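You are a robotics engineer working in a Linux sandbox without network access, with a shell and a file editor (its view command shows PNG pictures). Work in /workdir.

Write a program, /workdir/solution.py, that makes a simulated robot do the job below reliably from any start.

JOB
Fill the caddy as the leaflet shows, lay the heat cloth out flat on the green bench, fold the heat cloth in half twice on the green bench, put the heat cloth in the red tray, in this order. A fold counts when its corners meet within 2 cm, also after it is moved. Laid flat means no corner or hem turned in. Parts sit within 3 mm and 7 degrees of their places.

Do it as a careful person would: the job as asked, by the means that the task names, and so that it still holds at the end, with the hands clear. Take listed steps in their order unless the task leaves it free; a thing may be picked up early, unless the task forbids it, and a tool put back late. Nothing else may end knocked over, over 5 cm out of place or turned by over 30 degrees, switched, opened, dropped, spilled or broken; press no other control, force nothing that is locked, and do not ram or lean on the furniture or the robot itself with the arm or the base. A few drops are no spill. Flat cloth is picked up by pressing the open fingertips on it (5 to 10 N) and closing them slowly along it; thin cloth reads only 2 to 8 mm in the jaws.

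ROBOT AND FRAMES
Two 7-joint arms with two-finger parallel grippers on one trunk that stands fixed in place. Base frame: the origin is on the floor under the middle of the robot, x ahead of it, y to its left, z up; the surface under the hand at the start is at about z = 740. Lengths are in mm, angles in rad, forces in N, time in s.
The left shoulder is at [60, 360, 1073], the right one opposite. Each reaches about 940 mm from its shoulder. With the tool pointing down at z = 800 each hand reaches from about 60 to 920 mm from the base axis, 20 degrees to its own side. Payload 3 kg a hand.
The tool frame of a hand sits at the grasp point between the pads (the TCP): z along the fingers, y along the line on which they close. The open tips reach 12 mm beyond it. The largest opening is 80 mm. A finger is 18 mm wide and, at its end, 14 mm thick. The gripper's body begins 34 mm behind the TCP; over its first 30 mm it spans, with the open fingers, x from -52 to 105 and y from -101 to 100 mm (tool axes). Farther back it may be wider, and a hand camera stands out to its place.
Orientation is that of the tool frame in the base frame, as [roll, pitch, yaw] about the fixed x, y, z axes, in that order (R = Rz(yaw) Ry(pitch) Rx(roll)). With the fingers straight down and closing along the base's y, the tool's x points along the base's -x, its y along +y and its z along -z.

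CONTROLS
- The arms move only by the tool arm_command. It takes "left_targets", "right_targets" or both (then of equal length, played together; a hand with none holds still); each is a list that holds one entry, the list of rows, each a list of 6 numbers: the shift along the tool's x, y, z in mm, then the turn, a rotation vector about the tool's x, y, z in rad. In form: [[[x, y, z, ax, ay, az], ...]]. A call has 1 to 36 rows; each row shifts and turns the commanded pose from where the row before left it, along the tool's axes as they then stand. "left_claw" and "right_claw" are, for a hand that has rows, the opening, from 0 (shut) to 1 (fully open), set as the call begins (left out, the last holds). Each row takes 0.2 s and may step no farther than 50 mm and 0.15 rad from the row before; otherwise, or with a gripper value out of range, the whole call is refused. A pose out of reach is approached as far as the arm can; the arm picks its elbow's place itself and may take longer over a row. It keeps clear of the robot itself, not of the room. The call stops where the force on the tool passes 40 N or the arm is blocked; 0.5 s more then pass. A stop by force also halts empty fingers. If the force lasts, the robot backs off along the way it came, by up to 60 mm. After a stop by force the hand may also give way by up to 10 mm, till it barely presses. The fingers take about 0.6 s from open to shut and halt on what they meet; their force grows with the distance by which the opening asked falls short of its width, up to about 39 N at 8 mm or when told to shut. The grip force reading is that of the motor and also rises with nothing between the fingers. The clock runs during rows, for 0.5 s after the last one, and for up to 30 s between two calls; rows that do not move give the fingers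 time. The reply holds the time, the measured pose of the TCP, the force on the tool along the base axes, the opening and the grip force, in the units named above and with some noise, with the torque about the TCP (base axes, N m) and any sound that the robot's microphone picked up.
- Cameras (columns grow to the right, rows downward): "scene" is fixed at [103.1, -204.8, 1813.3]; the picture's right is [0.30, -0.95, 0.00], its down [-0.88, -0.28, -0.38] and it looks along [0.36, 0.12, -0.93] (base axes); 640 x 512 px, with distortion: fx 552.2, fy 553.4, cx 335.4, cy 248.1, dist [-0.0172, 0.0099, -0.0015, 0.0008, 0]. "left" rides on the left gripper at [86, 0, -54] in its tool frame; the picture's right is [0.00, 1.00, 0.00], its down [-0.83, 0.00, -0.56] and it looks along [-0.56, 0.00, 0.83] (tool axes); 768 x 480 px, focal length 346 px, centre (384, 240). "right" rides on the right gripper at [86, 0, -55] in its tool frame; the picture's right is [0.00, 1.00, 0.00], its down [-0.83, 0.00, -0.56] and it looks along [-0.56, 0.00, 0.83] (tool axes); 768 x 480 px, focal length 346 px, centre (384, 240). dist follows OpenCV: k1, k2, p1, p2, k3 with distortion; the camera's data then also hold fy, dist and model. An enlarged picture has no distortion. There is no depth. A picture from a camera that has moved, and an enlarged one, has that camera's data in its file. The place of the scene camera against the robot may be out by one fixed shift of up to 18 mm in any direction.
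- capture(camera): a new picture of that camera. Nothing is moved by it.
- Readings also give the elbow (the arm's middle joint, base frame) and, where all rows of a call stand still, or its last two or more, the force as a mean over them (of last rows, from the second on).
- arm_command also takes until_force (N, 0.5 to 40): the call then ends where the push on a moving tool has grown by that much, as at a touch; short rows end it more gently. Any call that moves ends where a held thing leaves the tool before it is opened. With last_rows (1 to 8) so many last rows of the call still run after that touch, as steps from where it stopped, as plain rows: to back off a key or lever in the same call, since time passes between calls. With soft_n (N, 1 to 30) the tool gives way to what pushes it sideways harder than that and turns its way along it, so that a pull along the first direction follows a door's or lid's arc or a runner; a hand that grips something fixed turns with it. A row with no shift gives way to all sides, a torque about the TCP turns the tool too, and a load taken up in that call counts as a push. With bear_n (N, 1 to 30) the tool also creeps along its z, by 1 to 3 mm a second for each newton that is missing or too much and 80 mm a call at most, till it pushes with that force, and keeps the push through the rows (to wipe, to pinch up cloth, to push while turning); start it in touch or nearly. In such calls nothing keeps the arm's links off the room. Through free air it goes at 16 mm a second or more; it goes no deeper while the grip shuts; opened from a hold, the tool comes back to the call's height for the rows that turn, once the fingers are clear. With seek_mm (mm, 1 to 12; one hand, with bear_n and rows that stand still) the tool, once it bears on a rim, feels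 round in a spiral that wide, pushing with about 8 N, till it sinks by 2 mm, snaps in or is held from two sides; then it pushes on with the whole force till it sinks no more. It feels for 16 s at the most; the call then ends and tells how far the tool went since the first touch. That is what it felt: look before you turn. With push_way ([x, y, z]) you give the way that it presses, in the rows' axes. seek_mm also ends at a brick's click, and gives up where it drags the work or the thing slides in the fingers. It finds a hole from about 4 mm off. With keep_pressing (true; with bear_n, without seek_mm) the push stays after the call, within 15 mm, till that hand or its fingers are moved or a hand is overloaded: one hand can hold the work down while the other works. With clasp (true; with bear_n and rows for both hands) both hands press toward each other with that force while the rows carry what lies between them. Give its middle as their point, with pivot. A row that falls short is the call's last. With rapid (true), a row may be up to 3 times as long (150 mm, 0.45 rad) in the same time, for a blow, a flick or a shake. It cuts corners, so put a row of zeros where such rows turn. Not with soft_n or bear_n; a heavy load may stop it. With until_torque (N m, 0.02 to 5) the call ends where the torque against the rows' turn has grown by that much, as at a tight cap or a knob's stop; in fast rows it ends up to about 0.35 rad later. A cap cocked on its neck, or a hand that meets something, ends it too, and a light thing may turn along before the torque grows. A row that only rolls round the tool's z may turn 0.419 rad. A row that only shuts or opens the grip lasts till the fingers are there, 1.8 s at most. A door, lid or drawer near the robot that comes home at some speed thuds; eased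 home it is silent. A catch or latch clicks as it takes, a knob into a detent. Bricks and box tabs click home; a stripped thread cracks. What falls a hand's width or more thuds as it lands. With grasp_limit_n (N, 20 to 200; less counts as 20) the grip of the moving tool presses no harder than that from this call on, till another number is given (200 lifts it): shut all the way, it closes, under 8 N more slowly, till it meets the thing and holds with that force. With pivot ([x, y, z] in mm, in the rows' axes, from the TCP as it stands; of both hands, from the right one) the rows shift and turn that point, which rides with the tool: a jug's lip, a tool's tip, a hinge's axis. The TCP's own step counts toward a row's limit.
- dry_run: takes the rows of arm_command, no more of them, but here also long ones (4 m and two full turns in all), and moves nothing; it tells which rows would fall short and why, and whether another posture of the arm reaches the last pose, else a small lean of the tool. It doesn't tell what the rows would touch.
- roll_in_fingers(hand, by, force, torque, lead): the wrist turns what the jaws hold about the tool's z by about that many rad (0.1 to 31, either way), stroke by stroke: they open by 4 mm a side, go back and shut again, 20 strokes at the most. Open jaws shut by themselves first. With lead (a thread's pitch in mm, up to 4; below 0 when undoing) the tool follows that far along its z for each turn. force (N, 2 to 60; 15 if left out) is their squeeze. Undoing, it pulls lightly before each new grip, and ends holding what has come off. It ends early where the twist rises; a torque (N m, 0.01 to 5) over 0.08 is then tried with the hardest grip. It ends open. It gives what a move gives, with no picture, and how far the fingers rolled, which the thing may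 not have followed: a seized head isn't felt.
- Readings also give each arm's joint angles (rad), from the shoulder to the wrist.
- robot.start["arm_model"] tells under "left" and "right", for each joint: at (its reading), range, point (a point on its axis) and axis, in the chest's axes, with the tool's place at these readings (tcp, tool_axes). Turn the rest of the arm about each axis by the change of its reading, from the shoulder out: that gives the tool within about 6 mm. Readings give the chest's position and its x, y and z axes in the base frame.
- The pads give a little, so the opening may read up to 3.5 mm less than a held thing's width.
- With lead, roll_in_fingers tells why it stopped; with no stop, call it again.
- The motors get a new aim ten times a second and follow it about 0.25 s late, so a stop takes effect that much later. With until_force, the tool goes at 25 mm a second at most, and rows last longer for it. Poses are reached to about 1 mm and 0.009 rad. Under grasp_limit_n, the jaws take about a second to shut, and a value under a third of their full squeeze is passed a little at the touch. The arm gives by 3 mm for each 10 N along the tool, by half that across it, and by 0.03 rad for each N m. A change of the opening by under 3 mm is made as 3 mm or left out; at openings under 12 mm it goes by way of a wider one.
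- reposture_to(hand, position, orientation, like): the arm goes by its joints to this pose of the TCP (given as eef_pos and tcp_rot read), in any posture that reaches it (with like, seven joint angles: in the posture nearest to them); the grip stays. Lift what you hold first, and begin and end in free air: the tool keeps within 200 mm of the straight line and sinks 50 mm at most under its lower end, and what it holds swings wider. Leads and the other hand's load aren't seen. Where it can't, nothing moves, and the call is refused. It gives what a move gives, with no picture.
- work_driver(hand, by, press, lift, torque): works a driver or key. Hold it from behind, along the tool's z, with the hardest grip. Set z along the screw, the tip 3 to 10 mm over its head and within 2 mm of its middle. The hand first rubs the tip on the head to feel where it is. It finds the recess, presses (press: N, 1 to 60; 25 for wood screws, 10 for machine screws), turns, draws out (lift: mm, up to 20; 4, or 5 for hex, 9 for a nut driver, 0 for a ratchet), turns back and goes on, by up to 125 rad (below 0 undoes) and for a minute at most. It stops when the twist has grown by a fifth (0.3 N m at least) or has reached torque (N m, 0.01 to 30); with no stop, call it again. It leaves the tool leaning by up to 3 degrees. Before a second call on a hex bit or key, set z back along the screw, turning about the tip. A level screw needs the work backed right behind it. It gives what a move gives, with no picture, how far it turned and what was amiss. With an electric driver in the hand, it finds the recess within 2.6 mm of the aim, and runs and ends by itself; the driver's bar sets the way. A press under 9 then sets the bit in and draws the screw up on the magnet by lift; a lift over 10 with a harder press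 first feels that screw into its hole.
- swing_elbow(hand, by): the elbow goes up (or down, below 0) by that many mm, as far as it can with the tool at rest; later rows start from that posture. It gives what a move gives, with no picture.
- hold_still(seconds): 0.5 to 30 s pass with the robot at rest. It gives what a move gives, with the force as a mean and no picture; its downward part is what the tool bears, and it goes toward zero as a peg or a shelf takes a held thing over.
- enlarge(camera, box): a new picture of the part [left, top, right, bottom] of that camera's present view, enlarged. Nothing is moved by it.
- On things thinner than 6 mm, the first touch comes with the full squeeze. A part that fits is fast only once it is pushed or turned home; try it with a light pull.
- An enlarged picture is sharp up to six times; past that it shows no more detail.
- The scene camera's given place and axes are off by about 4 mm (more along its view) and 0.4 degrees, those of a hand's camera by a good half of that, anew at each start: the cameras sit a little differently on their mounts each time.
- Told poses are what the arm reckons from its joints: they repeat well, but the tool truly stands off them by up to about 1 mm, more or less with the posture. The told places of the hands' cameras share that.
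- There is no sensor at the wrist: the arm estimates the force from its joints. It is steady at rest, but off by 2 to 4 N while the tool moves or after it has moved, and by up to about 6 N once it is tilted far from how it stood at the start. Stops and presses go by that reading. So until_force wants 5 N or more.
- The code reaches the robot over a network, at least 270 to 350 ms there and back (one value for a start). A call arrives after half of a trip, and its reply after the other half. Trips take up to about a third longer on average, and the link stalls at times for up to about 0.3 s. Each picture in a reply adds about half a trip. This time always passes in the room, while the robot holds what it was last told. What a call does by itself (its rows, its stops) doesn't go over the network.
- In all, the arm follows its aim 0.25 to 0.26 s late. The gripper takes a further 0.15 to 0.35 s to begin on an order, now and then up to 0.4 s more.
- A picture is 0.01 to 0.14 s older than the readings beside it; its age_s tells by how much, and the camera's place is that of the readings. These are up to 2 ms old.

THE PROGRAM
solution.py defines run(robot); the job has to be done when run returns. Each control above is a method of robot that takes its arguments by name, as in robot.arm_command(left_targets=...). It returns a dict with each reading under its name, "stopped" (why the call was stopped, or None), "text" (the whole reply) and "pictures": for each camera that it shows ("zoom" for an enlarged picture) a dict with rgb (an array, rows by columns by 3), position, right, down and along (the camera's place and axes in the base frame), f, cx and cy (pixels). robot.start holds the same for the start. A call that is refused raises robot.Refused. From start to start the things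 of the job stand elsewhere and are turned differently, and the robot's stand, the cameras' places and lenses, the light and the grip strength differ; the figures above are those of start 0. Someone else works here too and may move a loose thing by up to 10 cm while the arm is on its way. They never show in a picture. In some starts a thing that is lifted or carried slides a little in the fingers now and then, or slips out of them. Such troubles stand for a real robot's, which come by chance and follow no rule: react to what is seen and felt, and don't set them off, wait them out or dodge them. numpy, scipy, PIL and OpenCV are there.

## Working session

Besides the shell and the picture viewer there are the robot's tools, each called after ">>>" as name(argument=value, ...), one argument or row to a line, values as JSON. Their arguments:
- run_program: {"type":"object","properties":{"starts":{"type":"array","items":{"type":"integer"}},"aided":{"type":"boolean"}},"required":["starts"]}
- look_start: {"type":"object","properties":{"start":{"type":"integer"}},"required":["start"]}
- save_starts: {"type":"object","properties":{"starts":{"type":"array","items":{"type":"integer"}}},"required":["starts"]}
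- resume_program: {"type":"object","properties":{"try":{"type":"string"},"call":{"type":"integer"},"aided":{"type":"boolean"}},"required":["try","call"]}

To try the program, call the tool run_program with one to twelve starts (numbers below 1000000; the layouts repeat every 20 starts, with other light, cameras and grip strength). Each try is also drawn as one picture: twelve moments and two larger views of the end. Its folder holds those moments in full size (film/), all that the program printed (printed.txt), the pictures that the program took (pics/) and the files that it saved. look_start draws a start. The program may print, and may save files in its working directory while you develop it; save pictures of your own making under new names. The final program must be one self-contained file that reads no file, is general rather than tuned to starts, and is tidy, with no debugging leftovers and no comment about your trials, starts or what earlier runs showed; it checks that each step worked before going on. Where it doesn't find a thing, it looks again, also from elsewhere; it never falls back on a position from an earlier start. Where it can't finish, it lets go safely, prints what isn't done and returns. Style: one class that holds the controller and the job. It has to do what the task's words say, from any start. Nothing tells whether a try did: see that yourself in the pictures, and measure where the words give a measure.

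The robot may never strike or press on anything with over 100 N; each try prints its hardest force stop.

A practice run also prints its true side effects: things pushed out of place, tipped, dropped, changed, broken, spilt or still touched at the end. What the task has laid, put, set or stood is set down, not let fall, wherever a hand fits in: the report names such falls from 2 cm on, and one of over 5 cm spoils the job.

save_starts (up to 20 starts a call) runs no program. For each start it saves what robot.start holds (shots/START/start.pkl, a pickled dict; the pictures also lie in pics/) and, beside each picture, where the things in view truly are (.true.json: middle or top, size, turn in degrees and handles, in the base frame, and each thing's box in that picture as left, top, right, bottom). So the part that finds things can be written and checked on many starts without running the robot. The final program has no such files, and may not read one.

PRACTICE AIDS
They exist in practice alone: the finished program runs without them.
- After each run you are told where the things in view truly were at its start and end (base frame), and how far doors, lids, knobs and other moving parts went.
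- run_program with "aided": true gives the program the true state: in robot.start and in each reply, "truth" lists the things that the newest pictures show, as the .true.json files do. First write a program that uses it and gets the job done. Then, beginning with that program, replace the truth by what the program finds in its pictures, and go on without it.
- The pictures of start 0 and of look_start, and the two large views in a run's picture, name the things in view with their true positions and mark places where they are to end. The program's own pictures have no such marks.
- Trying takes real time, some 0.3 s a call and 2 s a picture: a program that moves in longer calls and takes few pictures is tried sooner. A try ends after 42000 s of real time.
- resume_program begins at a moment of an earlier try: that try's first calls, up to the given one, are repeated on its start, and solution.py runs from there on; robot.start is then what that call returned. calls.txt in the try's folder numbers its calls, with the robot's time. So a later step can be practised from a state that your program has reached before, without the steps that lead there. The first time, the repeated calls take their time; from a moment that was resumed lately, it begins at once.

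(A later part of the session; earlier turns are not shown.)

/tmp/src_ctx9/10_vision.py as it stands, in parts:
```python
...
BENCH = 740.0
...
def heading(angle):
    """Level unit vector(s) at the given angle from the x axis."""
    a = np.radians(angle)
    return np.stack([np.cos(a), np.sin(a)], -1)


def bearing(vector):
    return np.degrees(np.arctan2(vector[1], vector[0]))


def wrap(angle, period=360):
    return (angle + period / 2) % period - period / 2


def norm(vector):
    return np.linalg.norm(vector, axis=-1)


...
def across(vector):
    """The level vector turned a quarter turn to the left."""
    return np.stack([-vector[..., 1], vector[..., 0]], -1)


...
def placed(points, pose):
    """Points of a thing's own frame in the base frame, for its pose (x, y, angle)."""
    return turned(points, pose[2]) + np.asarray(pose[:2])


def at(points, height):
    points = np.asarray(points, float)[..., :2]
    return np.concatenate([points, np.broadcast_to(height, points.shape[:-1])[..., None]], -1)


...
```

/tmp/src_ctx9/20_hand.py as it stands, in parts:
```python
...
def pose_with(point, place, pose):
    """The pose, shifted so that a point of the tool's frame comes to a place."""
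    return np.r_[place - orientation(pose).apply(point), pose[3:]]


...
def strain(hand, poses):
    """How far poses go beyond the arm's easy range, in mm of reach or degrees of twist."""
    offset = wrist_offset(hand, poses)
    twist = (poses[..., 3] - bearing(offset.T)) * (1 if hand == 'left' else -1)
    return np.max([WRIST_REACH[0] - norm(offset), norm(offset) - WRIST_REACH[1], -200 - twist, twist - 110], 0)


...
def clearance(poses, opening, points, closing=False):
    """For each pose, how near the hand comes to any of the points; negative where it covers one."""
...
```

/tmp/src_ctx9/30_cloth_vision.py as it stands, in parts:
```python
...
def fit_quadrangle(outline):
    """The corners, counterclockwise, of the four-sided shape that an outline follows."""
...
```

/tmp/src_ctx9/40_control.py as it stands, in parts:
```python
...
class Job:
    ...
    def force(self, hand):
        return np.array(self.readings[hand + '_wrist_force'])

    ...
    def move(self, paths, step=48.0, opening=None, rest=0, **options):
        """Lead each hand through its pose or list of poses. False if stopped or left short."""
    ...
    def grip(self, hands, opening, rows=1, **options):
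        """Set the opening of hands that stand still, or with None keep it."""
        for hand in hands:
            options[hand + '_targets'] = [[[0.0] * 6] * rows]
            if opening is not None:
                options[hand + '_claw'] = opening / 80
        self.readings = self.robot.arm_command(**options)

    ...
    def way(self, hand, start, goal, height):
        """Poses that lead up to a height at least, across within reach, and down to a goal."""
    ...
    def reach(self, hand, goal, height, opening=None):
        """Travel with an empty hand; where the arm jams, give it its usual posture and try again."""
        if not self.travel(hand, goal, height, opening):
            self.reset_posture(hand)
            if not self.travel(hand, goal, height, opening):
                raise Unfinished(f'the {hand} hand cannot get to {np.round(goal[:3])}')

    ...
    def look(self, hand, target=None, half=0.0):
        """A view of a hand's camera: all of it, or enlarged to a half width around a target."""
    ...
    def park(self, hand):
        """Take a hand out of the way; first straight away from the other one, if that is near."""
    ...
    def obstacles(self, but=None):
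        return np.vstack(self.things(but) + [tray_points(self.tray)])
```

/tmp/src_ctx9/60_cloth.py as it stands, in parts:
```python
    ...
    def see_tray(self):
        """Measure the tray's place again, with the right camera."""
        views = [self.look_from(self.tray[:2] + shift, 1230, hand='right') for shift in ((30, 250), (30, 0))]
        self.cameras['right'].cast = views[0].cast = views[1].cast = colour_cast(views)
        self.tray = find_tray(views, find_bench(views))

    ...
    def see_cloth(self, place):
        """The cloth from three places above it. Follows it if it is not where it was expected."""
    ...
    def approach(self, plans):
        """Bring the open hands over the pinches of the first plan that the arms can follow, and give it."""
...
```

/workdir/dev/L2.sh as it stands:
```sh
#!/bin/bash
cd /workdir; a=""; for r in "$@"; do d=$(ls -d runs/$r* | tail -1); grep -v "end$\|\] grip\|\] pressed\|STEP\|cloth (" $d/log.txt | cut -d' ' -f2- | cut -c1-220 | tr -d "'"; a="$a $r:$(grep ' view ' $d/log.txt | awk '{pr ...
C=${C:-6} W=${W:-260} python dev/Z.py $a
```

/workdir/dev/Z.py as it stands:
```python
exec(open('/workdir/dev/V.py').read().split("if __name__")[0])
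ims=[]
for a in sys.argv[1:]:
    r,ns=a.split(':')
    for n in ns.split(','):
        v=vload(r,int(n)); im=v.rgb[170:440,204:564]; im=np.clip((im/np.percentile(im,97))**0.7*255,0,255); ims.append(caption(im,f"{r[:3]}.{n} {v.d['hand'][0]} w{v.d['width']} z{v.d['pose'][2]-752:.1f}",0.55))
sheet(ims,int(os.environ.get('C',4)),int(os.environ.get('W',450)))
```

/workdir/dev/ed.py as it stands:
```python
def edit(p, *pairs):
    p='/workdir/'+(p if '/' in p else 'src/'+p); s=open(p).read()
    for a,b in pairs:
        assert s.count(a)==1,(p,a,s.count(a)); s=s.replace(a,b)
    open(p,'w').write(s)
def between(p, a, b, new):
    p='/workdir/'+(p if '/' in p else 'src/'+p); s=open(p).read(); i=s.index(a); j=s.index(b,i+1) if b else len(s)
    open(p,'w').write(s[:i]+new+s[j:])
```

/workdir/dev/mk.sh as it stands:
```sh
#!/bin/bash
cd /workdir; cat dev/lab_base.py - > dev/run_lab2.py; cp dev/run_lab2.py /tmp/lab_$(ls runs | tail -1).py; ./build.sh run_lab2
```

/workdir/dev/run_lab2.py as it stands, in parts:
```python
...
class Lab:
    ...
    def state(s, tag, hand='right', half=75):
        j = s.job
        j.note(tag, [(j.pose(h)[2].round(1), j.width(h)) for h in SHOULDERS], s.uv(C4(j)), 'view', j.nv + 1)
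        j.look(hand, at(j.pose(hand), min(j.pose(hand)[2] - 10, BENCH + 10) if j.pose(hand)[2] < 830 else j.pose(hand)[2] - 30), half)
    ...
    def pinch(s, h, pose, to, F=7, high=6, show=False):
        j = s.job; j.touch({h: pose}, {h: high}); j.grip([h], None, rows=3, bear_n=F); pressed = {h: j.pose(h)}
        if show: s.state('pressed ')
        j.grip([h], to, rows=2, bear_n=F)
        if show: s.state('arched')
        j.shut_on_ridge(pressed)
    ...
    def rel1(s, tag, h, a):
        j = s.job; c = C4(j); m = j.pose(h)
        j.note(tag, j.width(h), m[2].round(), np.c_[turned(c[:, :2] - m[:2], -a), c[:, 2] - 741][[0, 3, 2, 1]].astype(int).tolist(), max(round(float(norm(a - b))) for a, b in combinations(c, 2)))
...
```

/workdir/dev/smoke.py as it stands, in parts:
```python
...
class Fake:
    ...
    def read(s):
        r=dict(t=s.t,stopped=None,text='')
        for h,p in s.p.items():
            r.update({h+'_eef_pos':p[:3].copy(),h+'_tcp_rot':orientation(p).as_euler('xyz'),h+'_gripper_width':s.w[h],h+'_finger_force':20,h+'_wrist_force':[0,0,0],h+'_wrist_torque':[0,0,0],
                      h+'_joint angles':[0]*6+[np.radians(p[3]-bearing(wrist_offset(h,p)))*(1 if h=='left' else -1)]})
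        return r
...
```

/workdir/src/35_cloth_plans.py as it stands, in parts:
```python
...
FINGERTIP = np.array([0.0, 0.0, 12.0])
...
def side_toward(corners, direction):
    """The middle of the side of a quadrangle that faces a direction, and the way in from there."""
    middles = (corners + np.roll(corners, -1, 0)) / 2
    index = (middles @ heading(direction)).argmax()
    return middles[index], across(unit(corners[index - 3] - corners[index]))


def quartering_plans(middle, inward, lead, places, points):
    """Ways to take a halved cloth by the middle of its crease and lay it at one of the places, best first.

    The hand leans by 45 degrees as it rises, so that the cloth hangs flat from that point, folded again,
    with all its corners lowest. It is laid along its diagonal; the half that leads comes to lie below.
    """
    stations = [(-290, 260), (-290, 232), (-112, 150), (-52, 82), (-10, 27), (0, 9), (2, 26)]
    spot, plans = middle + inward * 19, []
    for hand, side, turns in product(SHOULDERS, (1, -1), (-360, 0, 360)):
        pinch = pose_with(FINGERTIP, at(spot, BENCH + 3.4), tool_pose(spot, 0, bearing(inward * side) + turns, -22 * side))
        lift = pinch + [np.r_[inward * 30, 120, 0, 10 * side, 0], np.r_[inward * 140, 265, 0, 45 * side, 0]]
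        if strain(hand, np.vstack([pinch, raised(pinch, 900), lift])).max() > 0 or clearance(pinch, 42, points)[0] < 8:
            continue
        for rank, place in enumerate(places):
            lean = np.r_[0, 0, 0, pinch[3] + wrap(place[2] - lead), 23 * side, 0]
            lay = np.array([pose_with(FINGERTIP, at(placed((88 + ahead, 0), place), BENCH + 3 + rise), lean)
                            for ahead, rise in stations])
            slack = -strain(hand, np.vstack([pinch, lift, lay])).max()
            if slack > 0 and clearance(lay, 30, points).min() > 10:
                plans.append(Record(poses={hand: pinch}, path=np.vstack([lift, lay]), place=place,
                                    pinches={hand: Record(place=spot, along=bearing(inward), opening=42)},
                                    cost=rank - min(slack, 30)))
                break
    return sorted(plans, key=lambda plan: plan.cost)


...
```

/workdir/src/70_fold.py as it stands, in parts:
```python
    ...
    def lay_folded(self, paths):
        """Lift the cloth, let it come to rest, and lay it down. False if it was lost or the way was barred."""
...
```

```bash
cd /workdir; ls; ls tries 2>/dev/null | tail -20
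```

```text
__pycache__
build.sh
data
dev
pics
runs
shots
solution.py
src
start0
v
```

```bash
cd /workdir
cp -r src /tmp/src_ctx10; C=4 W=400 dev/L2.sh 085; sed -n 284,300p src/50_caddy.py; cat src/30_cloth_vision.py
```

```text
start [[-173, -4, 1], [-169, 0, 0], [162, -4, 2], [169, 0, 3]]
pinch [(right, (757.9), 4.2, 22.9)]
folding [4.2] ([[0, 0, 54], [14, -17, 60], [17, -6, 55], [5, 3, 56]], [23])
folding [4.2] ([[0, 0, 19], [13, -17, 26], [15, -7, 20], [6, 6, 21]], [25])
folding [4.2] ([[0, 0, 0], [4, -5, 4], [12, 1, 6], [9, 4, 0]], [13])
folding [4.2] ([[0, 0, 0], [-1, -4, 4], [9, 2, 6], [9, 4, 0]], [13])
bent 4.2 759.0 [[-193, 12, 0], [-196, 2, 0], [-198, 3, 6], [-195, 14, 4]] 12
let go 18.1 794.0 [[-198, 12, 0], [-201, 2, 0], [-202, 4, 6], [-199, 14, 4]] 13
fin view 6
down [-0.7 -0.6  2.2] [((1079.0), 80.0), ((758.8), 36.1)] [[36, -3, 0], [39, 6, 0], [37, -6, 4], [41, 4, 6]] view 7
held [((1079.0), 80.0), ((759.4), 6.1)] [[37, -3, 0], [41, 6, 0], [38, -7, 4], [42, 4, 6]] view 8
up 5.7 1020.0 [[34, -16, 60], [26, -26, 59], [18, -19, 58], [12, -6, 67]] 26
hang 5.7 987.0 [[30, -16, 27], [23, -25, 26], [14, -18, 25], [7, -5, 34]] 27
laid 4.2 764.0 [[-183, -15, 0], [-188, -23, 0], [-192, -16, 5], [-184, -3, 4]] 21
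bent 4.0 759.0 [[-185, -5, 0], [-191, -14, 0], [-194, -8, 5], [-187, 5, 4]] 21
let go 18.1 794.0 [[-189, -7, 0], [-195, -16, 0], [-198, -10, 5], [-189, 3, 4]] 21
fin view 9
down [ 0.1 -1.3  3.5] [((1079.0), 80.0), ((758.5), 35.9)] [[28, 16, 0], [33, 24, 0], [28, 4, 4], [37, 18, 5]] view 10
held [((1079.0), 80.0), ((759.3), 4.2)] [[29, 16, 0], [35, 24, 0], [31, 4, 4], [39, 17, 5]] view 11
up 4.0 1019.0 [[16, -11, 65], [15, -27, 66], [1, -22, 66], [-4, -10, 74]] 27
hang 4.0 985.0 [[13, -12, 31], [14, -28, 32], [0, -24, 32], [-6, -12, 40]] 27
laid 4.2 764.0 [[-181, -9, 0], [-183, -30, 0], [-188, -19, 5], [-180, -6, 4]] 25
let go 20.2 781.0 [[-183, -10, 0], [-184, -31, 0], [-190, -21, 5], [-182, -7, 4]] 25
top view 14
                self.let_go()
                return held or self.is_seated(part.name, hole)
            if seek:
                down = orientation(pose).inv().apply(-UP).tolist()
                self.grip(['left'], 0, rows=3, bear_n=8, seek_mm=seek, push_way=down)
                place = self.foot(part)
        return False

    def is_seated(self, name, hole):
        """Whether the hand's camera, from where it is, shows the part standing on the hole's floor."""
        pose = self.hole_pose(hole)
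        view = self.look('left', at(pose, HOLE_FLOOR + PARTS[name].height / 2), 80)
        fit, sure = fit_part(view, name, pose, HOLE_FLOOR)
        self.note('seated', name, fit - pose, sure)
        return sure > 0.45 and norm(fit[:2] - pose[:2]) < 3


# ---------------------------------------------------------------- seeing the cloth

CLOTH = 330.0
CLOTH_TOP = BENCH + 1.5


def height_map(views, cells):
    """The height of the surface over each cell, from where the grain of the views agrees best."""
    def smooth(image, width):
        return cv2.GaussianBlur(image, (0, 0), width)

    grains = []
    for view in views:
        grey = np.log(view.rgb.mean(-1) + 10)
        grain = smooth(grey, 0.8) - smooth(grey, 3.0)
        grains.append(np.dstack([grain / np.sqrt(smooth(grain ** 2, 3.0) + 1e-5), view.free]))
    levels = np.r_[np.arange(-3, 15, 1.0), np.arange(15, 70, 2.0)]
    agreement = []
    for level in levels:
        seen = [sample(view, grain, at(cells, BENCH + level)) for view, grain in zip(views, grains)]
        pairs = [(one[..., 1] * other[..., 1], one[..., 0] * other[..., 0]) for one, other in combinations(seen, 2)]
        agreement.append(smooth(sum(free * match for free, match in pairs), 3.0)
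                         / np.maximum(smooth(sum(free for free, _ in pairs), 3.0), 0.5))
    return np.float32(levels[np.argmax(agreement, 0)]), np.max(agreement, 0)


def mounting_shift(views, cells):
    """How far a camera is out sideways, from two views that it took at one place, half a turn apart."""
    points, step = at(cells, CLOTH_TOP), cells[1, 0, 0] - cells[0, 0, 0]
    first, second = (cv2.GaussianBlur(blend([view], 'bench', points)[0], (0, 0), 2) for view in views)
    free = grown(blend(views, 'bench', points)[1] > 1.99, -12)
    with suppress(cv2.error):
        warp = cv2.findTransformECC(first, second, np.eye(2, 3, dtype=np.float32), cv2.MOTION_TRANSLATION,
                                    (3, 50, 1e-5), np.uint8(free), 5)[1]
        return np.clip(warp[::-1, 2] * step @ views[0].axes[:2, :2] / 2, -9, 9)
    return np.zeros(2)


def outline_of(mask, cells, spacing=2.0):
    """The border of a mask as evenly spaced points, counterclockwise."""
    border = max(cv2.findContours(np.uint8(mask), cv2.RETR_EXTERNAL, cv2.CHAIN_APPROX_NONE)[0], key=len)[:, 0]
    points = cells[border[:, 1], border[:, 0]]
    points = sum(np.roll(points, shift, 0) * weight for shift, weight in ((-1, 0.25), (0, 0.5), (1, 0.25)))
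    if cv2.contourArea(np.float32(points), oriented=True) < 0:
        points = points[::-1]
    lengths = np.r_[0, np.cumsum(norm(np.diff(points, axis=0)))]
    return np.column_stack([np.interp(np.arange(0, lengths[-1], spacing), lengths, axis) for axis in points.T])


def find_cloth(views, cells, allowed):
    """The cloth as the views show it: its mask, heights, outline and share of its full area. Or None."""
    step = cells[1, 0, 0] - cells[0, 0, 0]
    colour, _ = blend(views, 'cloth', at(cells, CLOTH_TOP))
    mask = largest(opened(binary_fill_holes((colour > 0.6) & allowed), 2 / step))
    if mask.sum() * step ** 2 < 0.05 * CLOTH ** 2:
        return None
    heights = cv2.medianBlur(height_map(views, cells)[0], 5)
    return Record(cells=cells, mask=mask, heights=heights, outline=outline_of(mask, cells),
                  centre=cells[mask].mean(0), share=mask.sum() * step ** 2 / CLOTH ** 2)


def value_at(cloth, values, points):
    """The values of a map of the cloth's cells at points."""
    indices = (points - cloth.cells[0, 0]) / (cloth.cells[1, 0, 0] - cloth.cells[0, 0, 0])
    return map_coordinates(np.float32(values), np.moveaxis(indices, -1, 0), order=1)


def height_near(cloth, place, radius, percentile=70):
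    near = cloth.mask & (norm(cloth.cells - place) < radius)
    return float(np.percentile(cloth.heights[near], percentile)) if near.any() else 0.0


def meeting(first, second):
    """Where two lines meet, each given by a point and a direction."""
    normal = across(second[1])
    slope = first[1] @ normal
    return first[0] + first[1] * ((second[0] - first[0]) @ normal) / (slope if abs(slope) > 1e-6 else 1e-6)


def find_tips(cloth):
    """The tips of the cloth's outline, each with its two hems and how much it looks like a true corner."""
    outline = cloth.outline
    back, ahead = (np.roll(outline, shift, 0) - outline for shift in (11, -11))
    angles = (bearing(back.T) - bearing(ahead.T)) % 360
    tips = []
    for index in np.flatnonzero((angles == minimum_filter1d(angles, 21, mode='wrap')) & (angles < 150)):
        arms = [outline[(index + way * np.arange(4, 19)) % len(outline)] for way in (1, -1)]
        lines = [(arm.mean(0), unit(arm[-5:].mean(0) - arm[:5].mean(0))) for arm in arms]
        bend = max(np.ptp((arm - point) @ across(way)) for arm, (point, way) in zip(arms, lines))
        blunt = norm(meeting(*lines) - outline[index])
        inward = heading(bearing(ahead[index]) + angles[index] / 2)
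        height = height_near(cloth, outline[index] + inward * 14, 14)
        likeness = (np.interp(angles[index], (30, 75, 103, 125, 150), (0.7, 1, 1, 0.4, 0.2))
                    * np.interp(height, (4, 10, 25), (1, 0.6, 0.35)) * np.interp(bend, (2, 8), (1, 0.6))
                    * np.interp(blunt, (3, 9), (1, 0.6)))
        tips.append(Record(place=meeting(*lines) if blunt < 4 else outline[index], hems=[way for _, way in lines],
                           inward=inward, angle=angles[index], height=height, bend=bend, blunt=blunt,
                           likeness=likeness))
    return tips


def fit_quadrangle(outline):
    """The corners, counterclockwise, of the four-sided shape that an outline follows."""
    corners = cv2.boxPoints(cv2.minAreaRect(np.float32(outline))).astype(float)
    if cv2.contourArea(np.float32(corners), oriented=True) < 0:
        corners = corners[::-1]
    for reach in (25, 8, 4):
        lines = []
        for start, end in zip(corners, np.roll(corners, -1, 0)):
            way, length = unit(end - start), norm(end - start)
            along, inside = (outline - start) @ way, (outline - start) @ across(way)
            near = (along > 20) & (along < length - 20) & (np.abs(inside) < reach)
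            slope, offset = np.polyfit(along[near], inside[near], 1) if near.sum() > 20 else (0, 0)
            lines.append((start + across(way) * offset, unit(way + across(way) * slope)))
        corners = np.array([meeting(lines[index - 1], lines[index]) for index in range(4)])
    return corners


def find_flaws(cloth):
    """Where the cloth falls short of a full square or stands up, likeliest first.

    Each flaw has its place on the outline, the way out from there, and how far the cloth is missing.
    Of two opposite hems, the one that is turned in is the thicker.
    """
    outline, tree = cloth.outline, KDTree(cloth.outline)
    corners = fit_quadrangle(outline)
    sides = np.roll(corners, -1, 0) - corners
    lacks = np.maximum(CLOTH + 3 - norm(sides), 0)
    shares = np.linspace(0.15, 0.85, 15)[:, None]
    flaws = []
    for index, (corner, side) in enumerate(zip(corners, sides)):
        hem = corner + side * shares - across(unit(side)) * np.interp(shares, (0, 1), lacks[[index - 1, index - 3]])
        for points, limit in ((corner[None], 8), (hem, 13)):
            depths, nearest = tree.query(points)
            raised_by = [height_near(cloth, place, 14) - 9 for place in outline[nearest]]
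            depths = np.maximum(depths * (value_at(cloth, cloth.mask, points) < 0.5), raised_by)
            if depths.max() > limit:
                weights = np.cumsum(depths ** 3)
                middle = np.searchsorted(weights, weights[-1] / 2)
                place = outline[nearest[middle]]
                way = unit(points[middle] - place + 10 * unit(points.mean(0) - corners.mean(0)))
                flaws.append(Record(place=place, way=way, depth=depths[middle],
                                    height=height_near(cloth, place - way * 8, 20)))
    flaws = [flaw for flaw in flaws if flaw.height > 4.5 or not any(
        flaw.way @ other.way < -0.95 and other.height >= flaw.height + 2 for other in flaws)]
    return sorted(flaws, key=lambda flaw: -flaw.depth * min(flaw.height + 1, 8))
```

View /workdir/v/m.png

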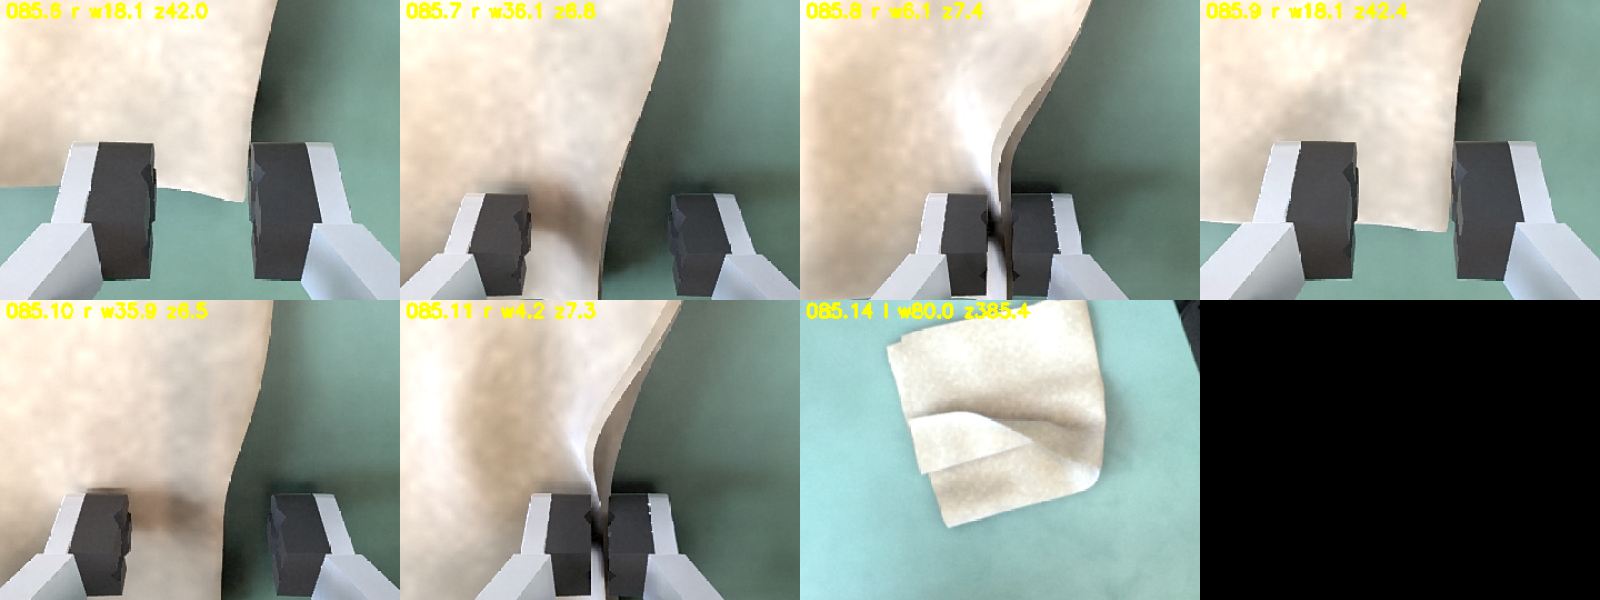

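```bash
cd /workdir && python - <<E
import sys; sys.path.insert(0,'dev')
exec(open('dev/ed.py').read())
edit('src/35_cloth_plans.py',
("""        for rank, place in enumerate(places):
            lean = np.r_[0, 0, 0, pinch[3] + wrap(place[2] - lead), 23 * side, 0]
""","""        for (rank, place), turn in product(enumerate(places), (0, -360, 360)):
            lean = np.r_[0, 0, 0, pinch[3] + wrap(place[2] - lead) + turn, 23 * side, 0]
"""))
E
dev/mk.sh <<'E'
def exp(job, L):
    R = 'right'; job.see_tray(); T = job.tray; job.note('tray', T, job.bench)
    cloth = job.see_cloth(L.mid + L.v * 82)
    middle, inward = side_toward(fit_quadrangle(cloth.outline), bearing(L.v)); lead = bearing(across(inward) * np.sign(across(inward) @ -L.u))
    place = np.r_[placed((-65, 290), T), T[2] - 75]; sign = np.sign(across(heading(lead)) @ inward)
    plans = [p for p in quartering_plans(middle, inward, lead, [place], job.obstacles()) if R in p.poses]
    job.note('plans', [(p.poses[R][3:], p.path[-1][3:], p.cost) for p in plans])
    plan = job.approach(plans)
    job.pinch(plan.poses, {R: 10}); job.lay_folded({R: plan.path[:-1]})
    end = plan.path[-2]; A = place[2]; out = heading(A + 45 * sign); spot = placed((88, 0), place)
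    lean = lambda share: np.r_[0, 0, 0, end[3] + 45 * sign * share, end[4] + (plan.poses[R][4] - end[4]) * share, 0]
    Q = lambda ahead, rise, share=1: pose_with(FINGERTIP, at(spot + out * ahead, BENCH + 3.4 + rise), lean(share))
    L.rel1('laid', R, A)
    job.move({R: [Q(0, 8, 0.25), Q(0, 7, 0.5), Q(0, 6, 0.75), Q(0, 5), Q(-3, 4)]}, step=4, rest=3); L.rel1('bent', R, A)
    job.grip([R], 18, rows=2); job.move({R: Q(0, 40)}, step=5, rest=8); L.rel1('let go', R, A)
    job.rise([R]); job.see_cloth(place[:2]); job.note('top view', job.nv)
    job.park('left'); job.reach(R, Q(7, 60), 950, 36)
    job.move({R: Q(7, 3.5)}, step=5, rest=2); L.state('down %s' % job.force(R))
    for o, a in ((24, 2), (13, -3)):
        job.move({R: Q(a, 3.5)}, step=3, opening=o, rest=1)
    job.move({R: Q(-5, 5)}, step=3, rest=1); job.grip([R], 0, rows=2); L.state('held')
    p0 = spot - out * 5; way = [p0, p0 + heading(A) * 40, placed((-50, 60), T), placed((-20, 10), T), placed((72, -72), T)]
    pts = np.vstack([np.linspace(a, b, int(norm(b - a) / 15) + 1, endpoint=False) for a, b in zip(way, way[1:])] + [way[-1]])
    s = np.r_[0, np.cumsum(norm(np.diff(pts, axis=0)))]; h = [A]
    for a, b in zip(pts, pts[1:]): h.append(h[-1] + np.degrees(np.sin(np.radians(bearing(b - a) - h[-1])) * norm(b - a) / 140))
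    rise = np.interp(s, (0, 60, s[-1] - 60, s[-1]), (8, 70, 70, 13))
    path = np.array([pose_with(FINGERTIP, at(p, BENCH + r), lean(1) + (0, 0, 0, hh - A, 0, 0)) for p, r, hh in zip(pts, rise, h)])
    job.note('strain', strain(R, path).max(), 'clear', clearance(path, 18, job.obstacles()).min(), h[-1])
    n = len(path)
    for a, b in ((0, n // 4), (n // 4, n // 2), (n // 2, 3 * n // 4), (3 * n // 4, n)):
        job.move({R: path[a:b]}, step=16, rest=2); L.rel1('drag', R, h[b - 1]); job.note('drag view', job.nv + 1); job.look(R)
    job.grip([R], 18, rows=2); job.rise([R]); L.rel1('end', R, h[-1]); job.see_cloth(T[:2]); job.note('top view', job.nv)
E
```

```text
2108 solution.py
```

>>> resume_program(
  try="062_start116",
  call=239,
  aided=true,
)

```text
start 116: the program ran to its end; ended at 711 s after 87 calls; force stops 1, the hardest at 44 N; side effects: kit tray was pushed out of place; picture: runs/086_start116/film.png
truly, at the start (base frame, mm): wooden caddy middle [519.0, 327.0, 757.0], turned -82.0 degrees; green stringer tube middle [617.0, 415.0, 797.0], turned -101.0 degrees; red stringer tube middle [622.0, 293.0, 797.0], turned -71.0 degrees; blue stringer tube middle [617.0, 201.0, 797.0], turned -62.0 degrees; black stringer tube middle [615.0, 124.0, 797.0], turned -69.0 degrees; short candle middle [412.0, 466.0, 779.0], turned -113.0 degrees; short candle middle [356.0, 261.0, 779.0], turned -127.0 degrees; candle block middle [559.0, 172.0, 765.0], turned -37.0 degrees; glue bottle middle [445.0, 543.0, 784.0], turned 109.0 degrees; heat cloth middle [537.0, -24.0, 759.0], its own corners [[526.0, 71.0, 747.0], [455.0, -52.0, 741.0], [499.0, -168.0, 741.0], [672.0, 14.0, 741.0]], 30% lying open; green bench top [670.0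, -7.0, 740.0], turned 90.0 degrees; kit tray top [540.0, -385.0, 744.0], turned -90.0 degrees; leaflet middle [829.0, 302.0, 873.0], turned -99.0 degrees; red tray middle [540.0, -385.0, 755.0], turned -90.0 degrees
truly, at the end (base frame, mm): wooden caddy middle [519.0, 328.0, 757.0], turned -83.0 degrees; green stringer tube middle [556.0, 269.0, 805.0], turned -104.0 degrees; red stringer tube middle [539.0, 394.0, 805.0], turned -71.0 degrees; blue stringer tube middle [550.0, 311.0, 805.0], turned -63.0 degrees; black stringer tube middle [545.0, 352.0, 805.0], turned -62.0 degrees; short candle middle [490.0, 343.0, 787.0], turned -150.0 degrees; short candle middle [484.0, 384.0, 787.0], turned -128.0 degrees; candle block middle [493.0, 306.0, 773.0], turned -82.0 degrees; glue bottle middle [500.0, 264.0, 792.0], turned 107.0 degrees; heat cloth middle [493.0, -362.0, 760.0], its own corners [[489.0, -261.0, 741.0], [491.0, -262.0, 745.0], [478.0, -258.0, 747.0], [479.0, -259.0, 741.0]], 25% lying open; green bench top [670.0, -7.0, 740.0], turned 90.0 degrees; kit tray top [541.0, -470.0, 744.0], turned -90.0 degrees; red tray middle [541.0, -470.0, 755.0], turned -90.0 degrees
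```

```bash
cd /workdir && C=4 W=400 dev/L2.sh 086
```

```text
start [[-173, -4, 1], [-169, 0, 0], [162, -4, 2], [169, 0, 3]]
tray [ 539. -471.    0.] [[ 320. -605.]
[1015. -605.]
[1015.  605.]
[ 320.  605.]]
plans [(([43.85, 22.  ,  0.  ]), ([195., -23.,   0.]), (-11.352167048373417))]
pinch [(right, (757.5), 5.2, 6.0)]
folding [5.2] ([[0, 0, 52], [15, -23, 59], [20, -11, 52], [4, 1, 53]], [28])
folding [4.4] ([[0, 0, 19], [-1, 23, 26], [-14, 16, 19], [-6, -1, 20]], [25])
folding [4.4] ([[0, 0, 0], [0, 7, 3], [-15, 8, 6], [-9, 2, 0]], [18])
folding [4.6] ([[0, 0, 0], [5, 3, 3], [-10, 4, 6], [-9, 2, 0]], [15])
laid 4.6 764.0 [[-195, 3, 0], [-199, -4, 0], [-201, -4, 6], [-196, 9, 3]] 15
bent 4.2 760.0 [[-193, 11, 0], [-198, 2, 0], [-200, 3, 6], [-195, 16, 3]] 14
let go 18.3 794.0 [[-195, 8, 0], [-200, 0, 0], [-203, 0, 6], [-198, 14, 3]] 15
top view 8
move ([the right forearm leant on something, up to 35 N, stopped in row 33 (right hand): the arm was blocked (forearm on something outside); the commanded pose is now the measured one], [(right, ([ 496., -287.,  95
reset_posture 
down [-0.3  0.3  1.6] [((1080.9), 80.0), ((758.1), 36.1)] [[-91, -26, 0], [-99, -31, 0], [-91, -20, 3], [-102, -30, 6]] view 9
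move ([stopped in row 2 (right hand): the held thing left the tool; the commanded pose is now the measured one], [(right, ([ 490., -267.,  759.,  240.,   22.,   -0.]), ([ 490., -267.,  760.,  240.,   22.,    0.]))])
held [((1080.9), 80.0), ((759.1), 6.1)] [[-92, -23, 0], [-100, -29, 0], [-91, -18, 3], [-103, -27, 6]] view 10
strain 84.96 clear 14.07 -56.37
drag 4.4 820.0 [[-175, 23, 0], [-180, 15, 0], [-182, 15, 6], [-175, 27, 4]] 14
drag view 11
drag 4.2 822.0 [[-181, 30, 0], [-186, 21, 0], [-188, 22, 6], [-180, 33, 4]] 14
drag view 12
move ([right hand out of reach, approached as far as the arm can: row 4 (row 4: joint 7 at its end (1 is at the shoulder); short by 7.0 mm and 0.017 rad), the right forearm leant on something, up to 32 N, hardest pr
drag 4.2 821.0 [[-181, 43, 0], [-186, 35, 0], [-188, 34, 7], [-180, 45, 4]] 14
drag view 13
move ([right hand out of reach, approached as far as the arm can: row 1 (row 1: joint 7 at its end (1 is at the shoulder); short by 7.0 mm and 0.017 rad), the right forearm leant on something, up to 31 N, hardest pr
drag 4.4 821.0 [[-163, 89, 0], [-171, 82, 0], [-172, 82, 7], [-161, 90, 4]] 14
drag view 14
move ([the right forearm leant on something, up to 64 N, hardest press of base, trunk or arm so far: 55 N, stopped in row 2 (right hand): the arm was blocked (forearm on something outside); the commanded pose is now
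move ([the right forearm leant on something, up to 14 N, hardest press of base, trunk or arm so far: 55 N, stopped in row 2 (right hand): the arm was blocked (forearm on something outside); the commanded pose is now
end 18.5 845.0 [[-164, 89, 0], [-171, 81, 0], [-173, 81, 6], [-162, 90, 4]] 14
move ([the right forearm leant on something, up to 30 N, hardest press of base, trunk or arm so far: 55 N, stopped in row 2 (right hand): the arm was blocked (forearm on something outside); the commanded pose is now
move ([the right forearm leant on something, up to 27 N, hardest press of base, trunk or arm so far: 55 N, stopped in row 2 (right hand): the arm was blocked (forearm on something outside); the commanded pose is now
reset_posture 
top view 17
```

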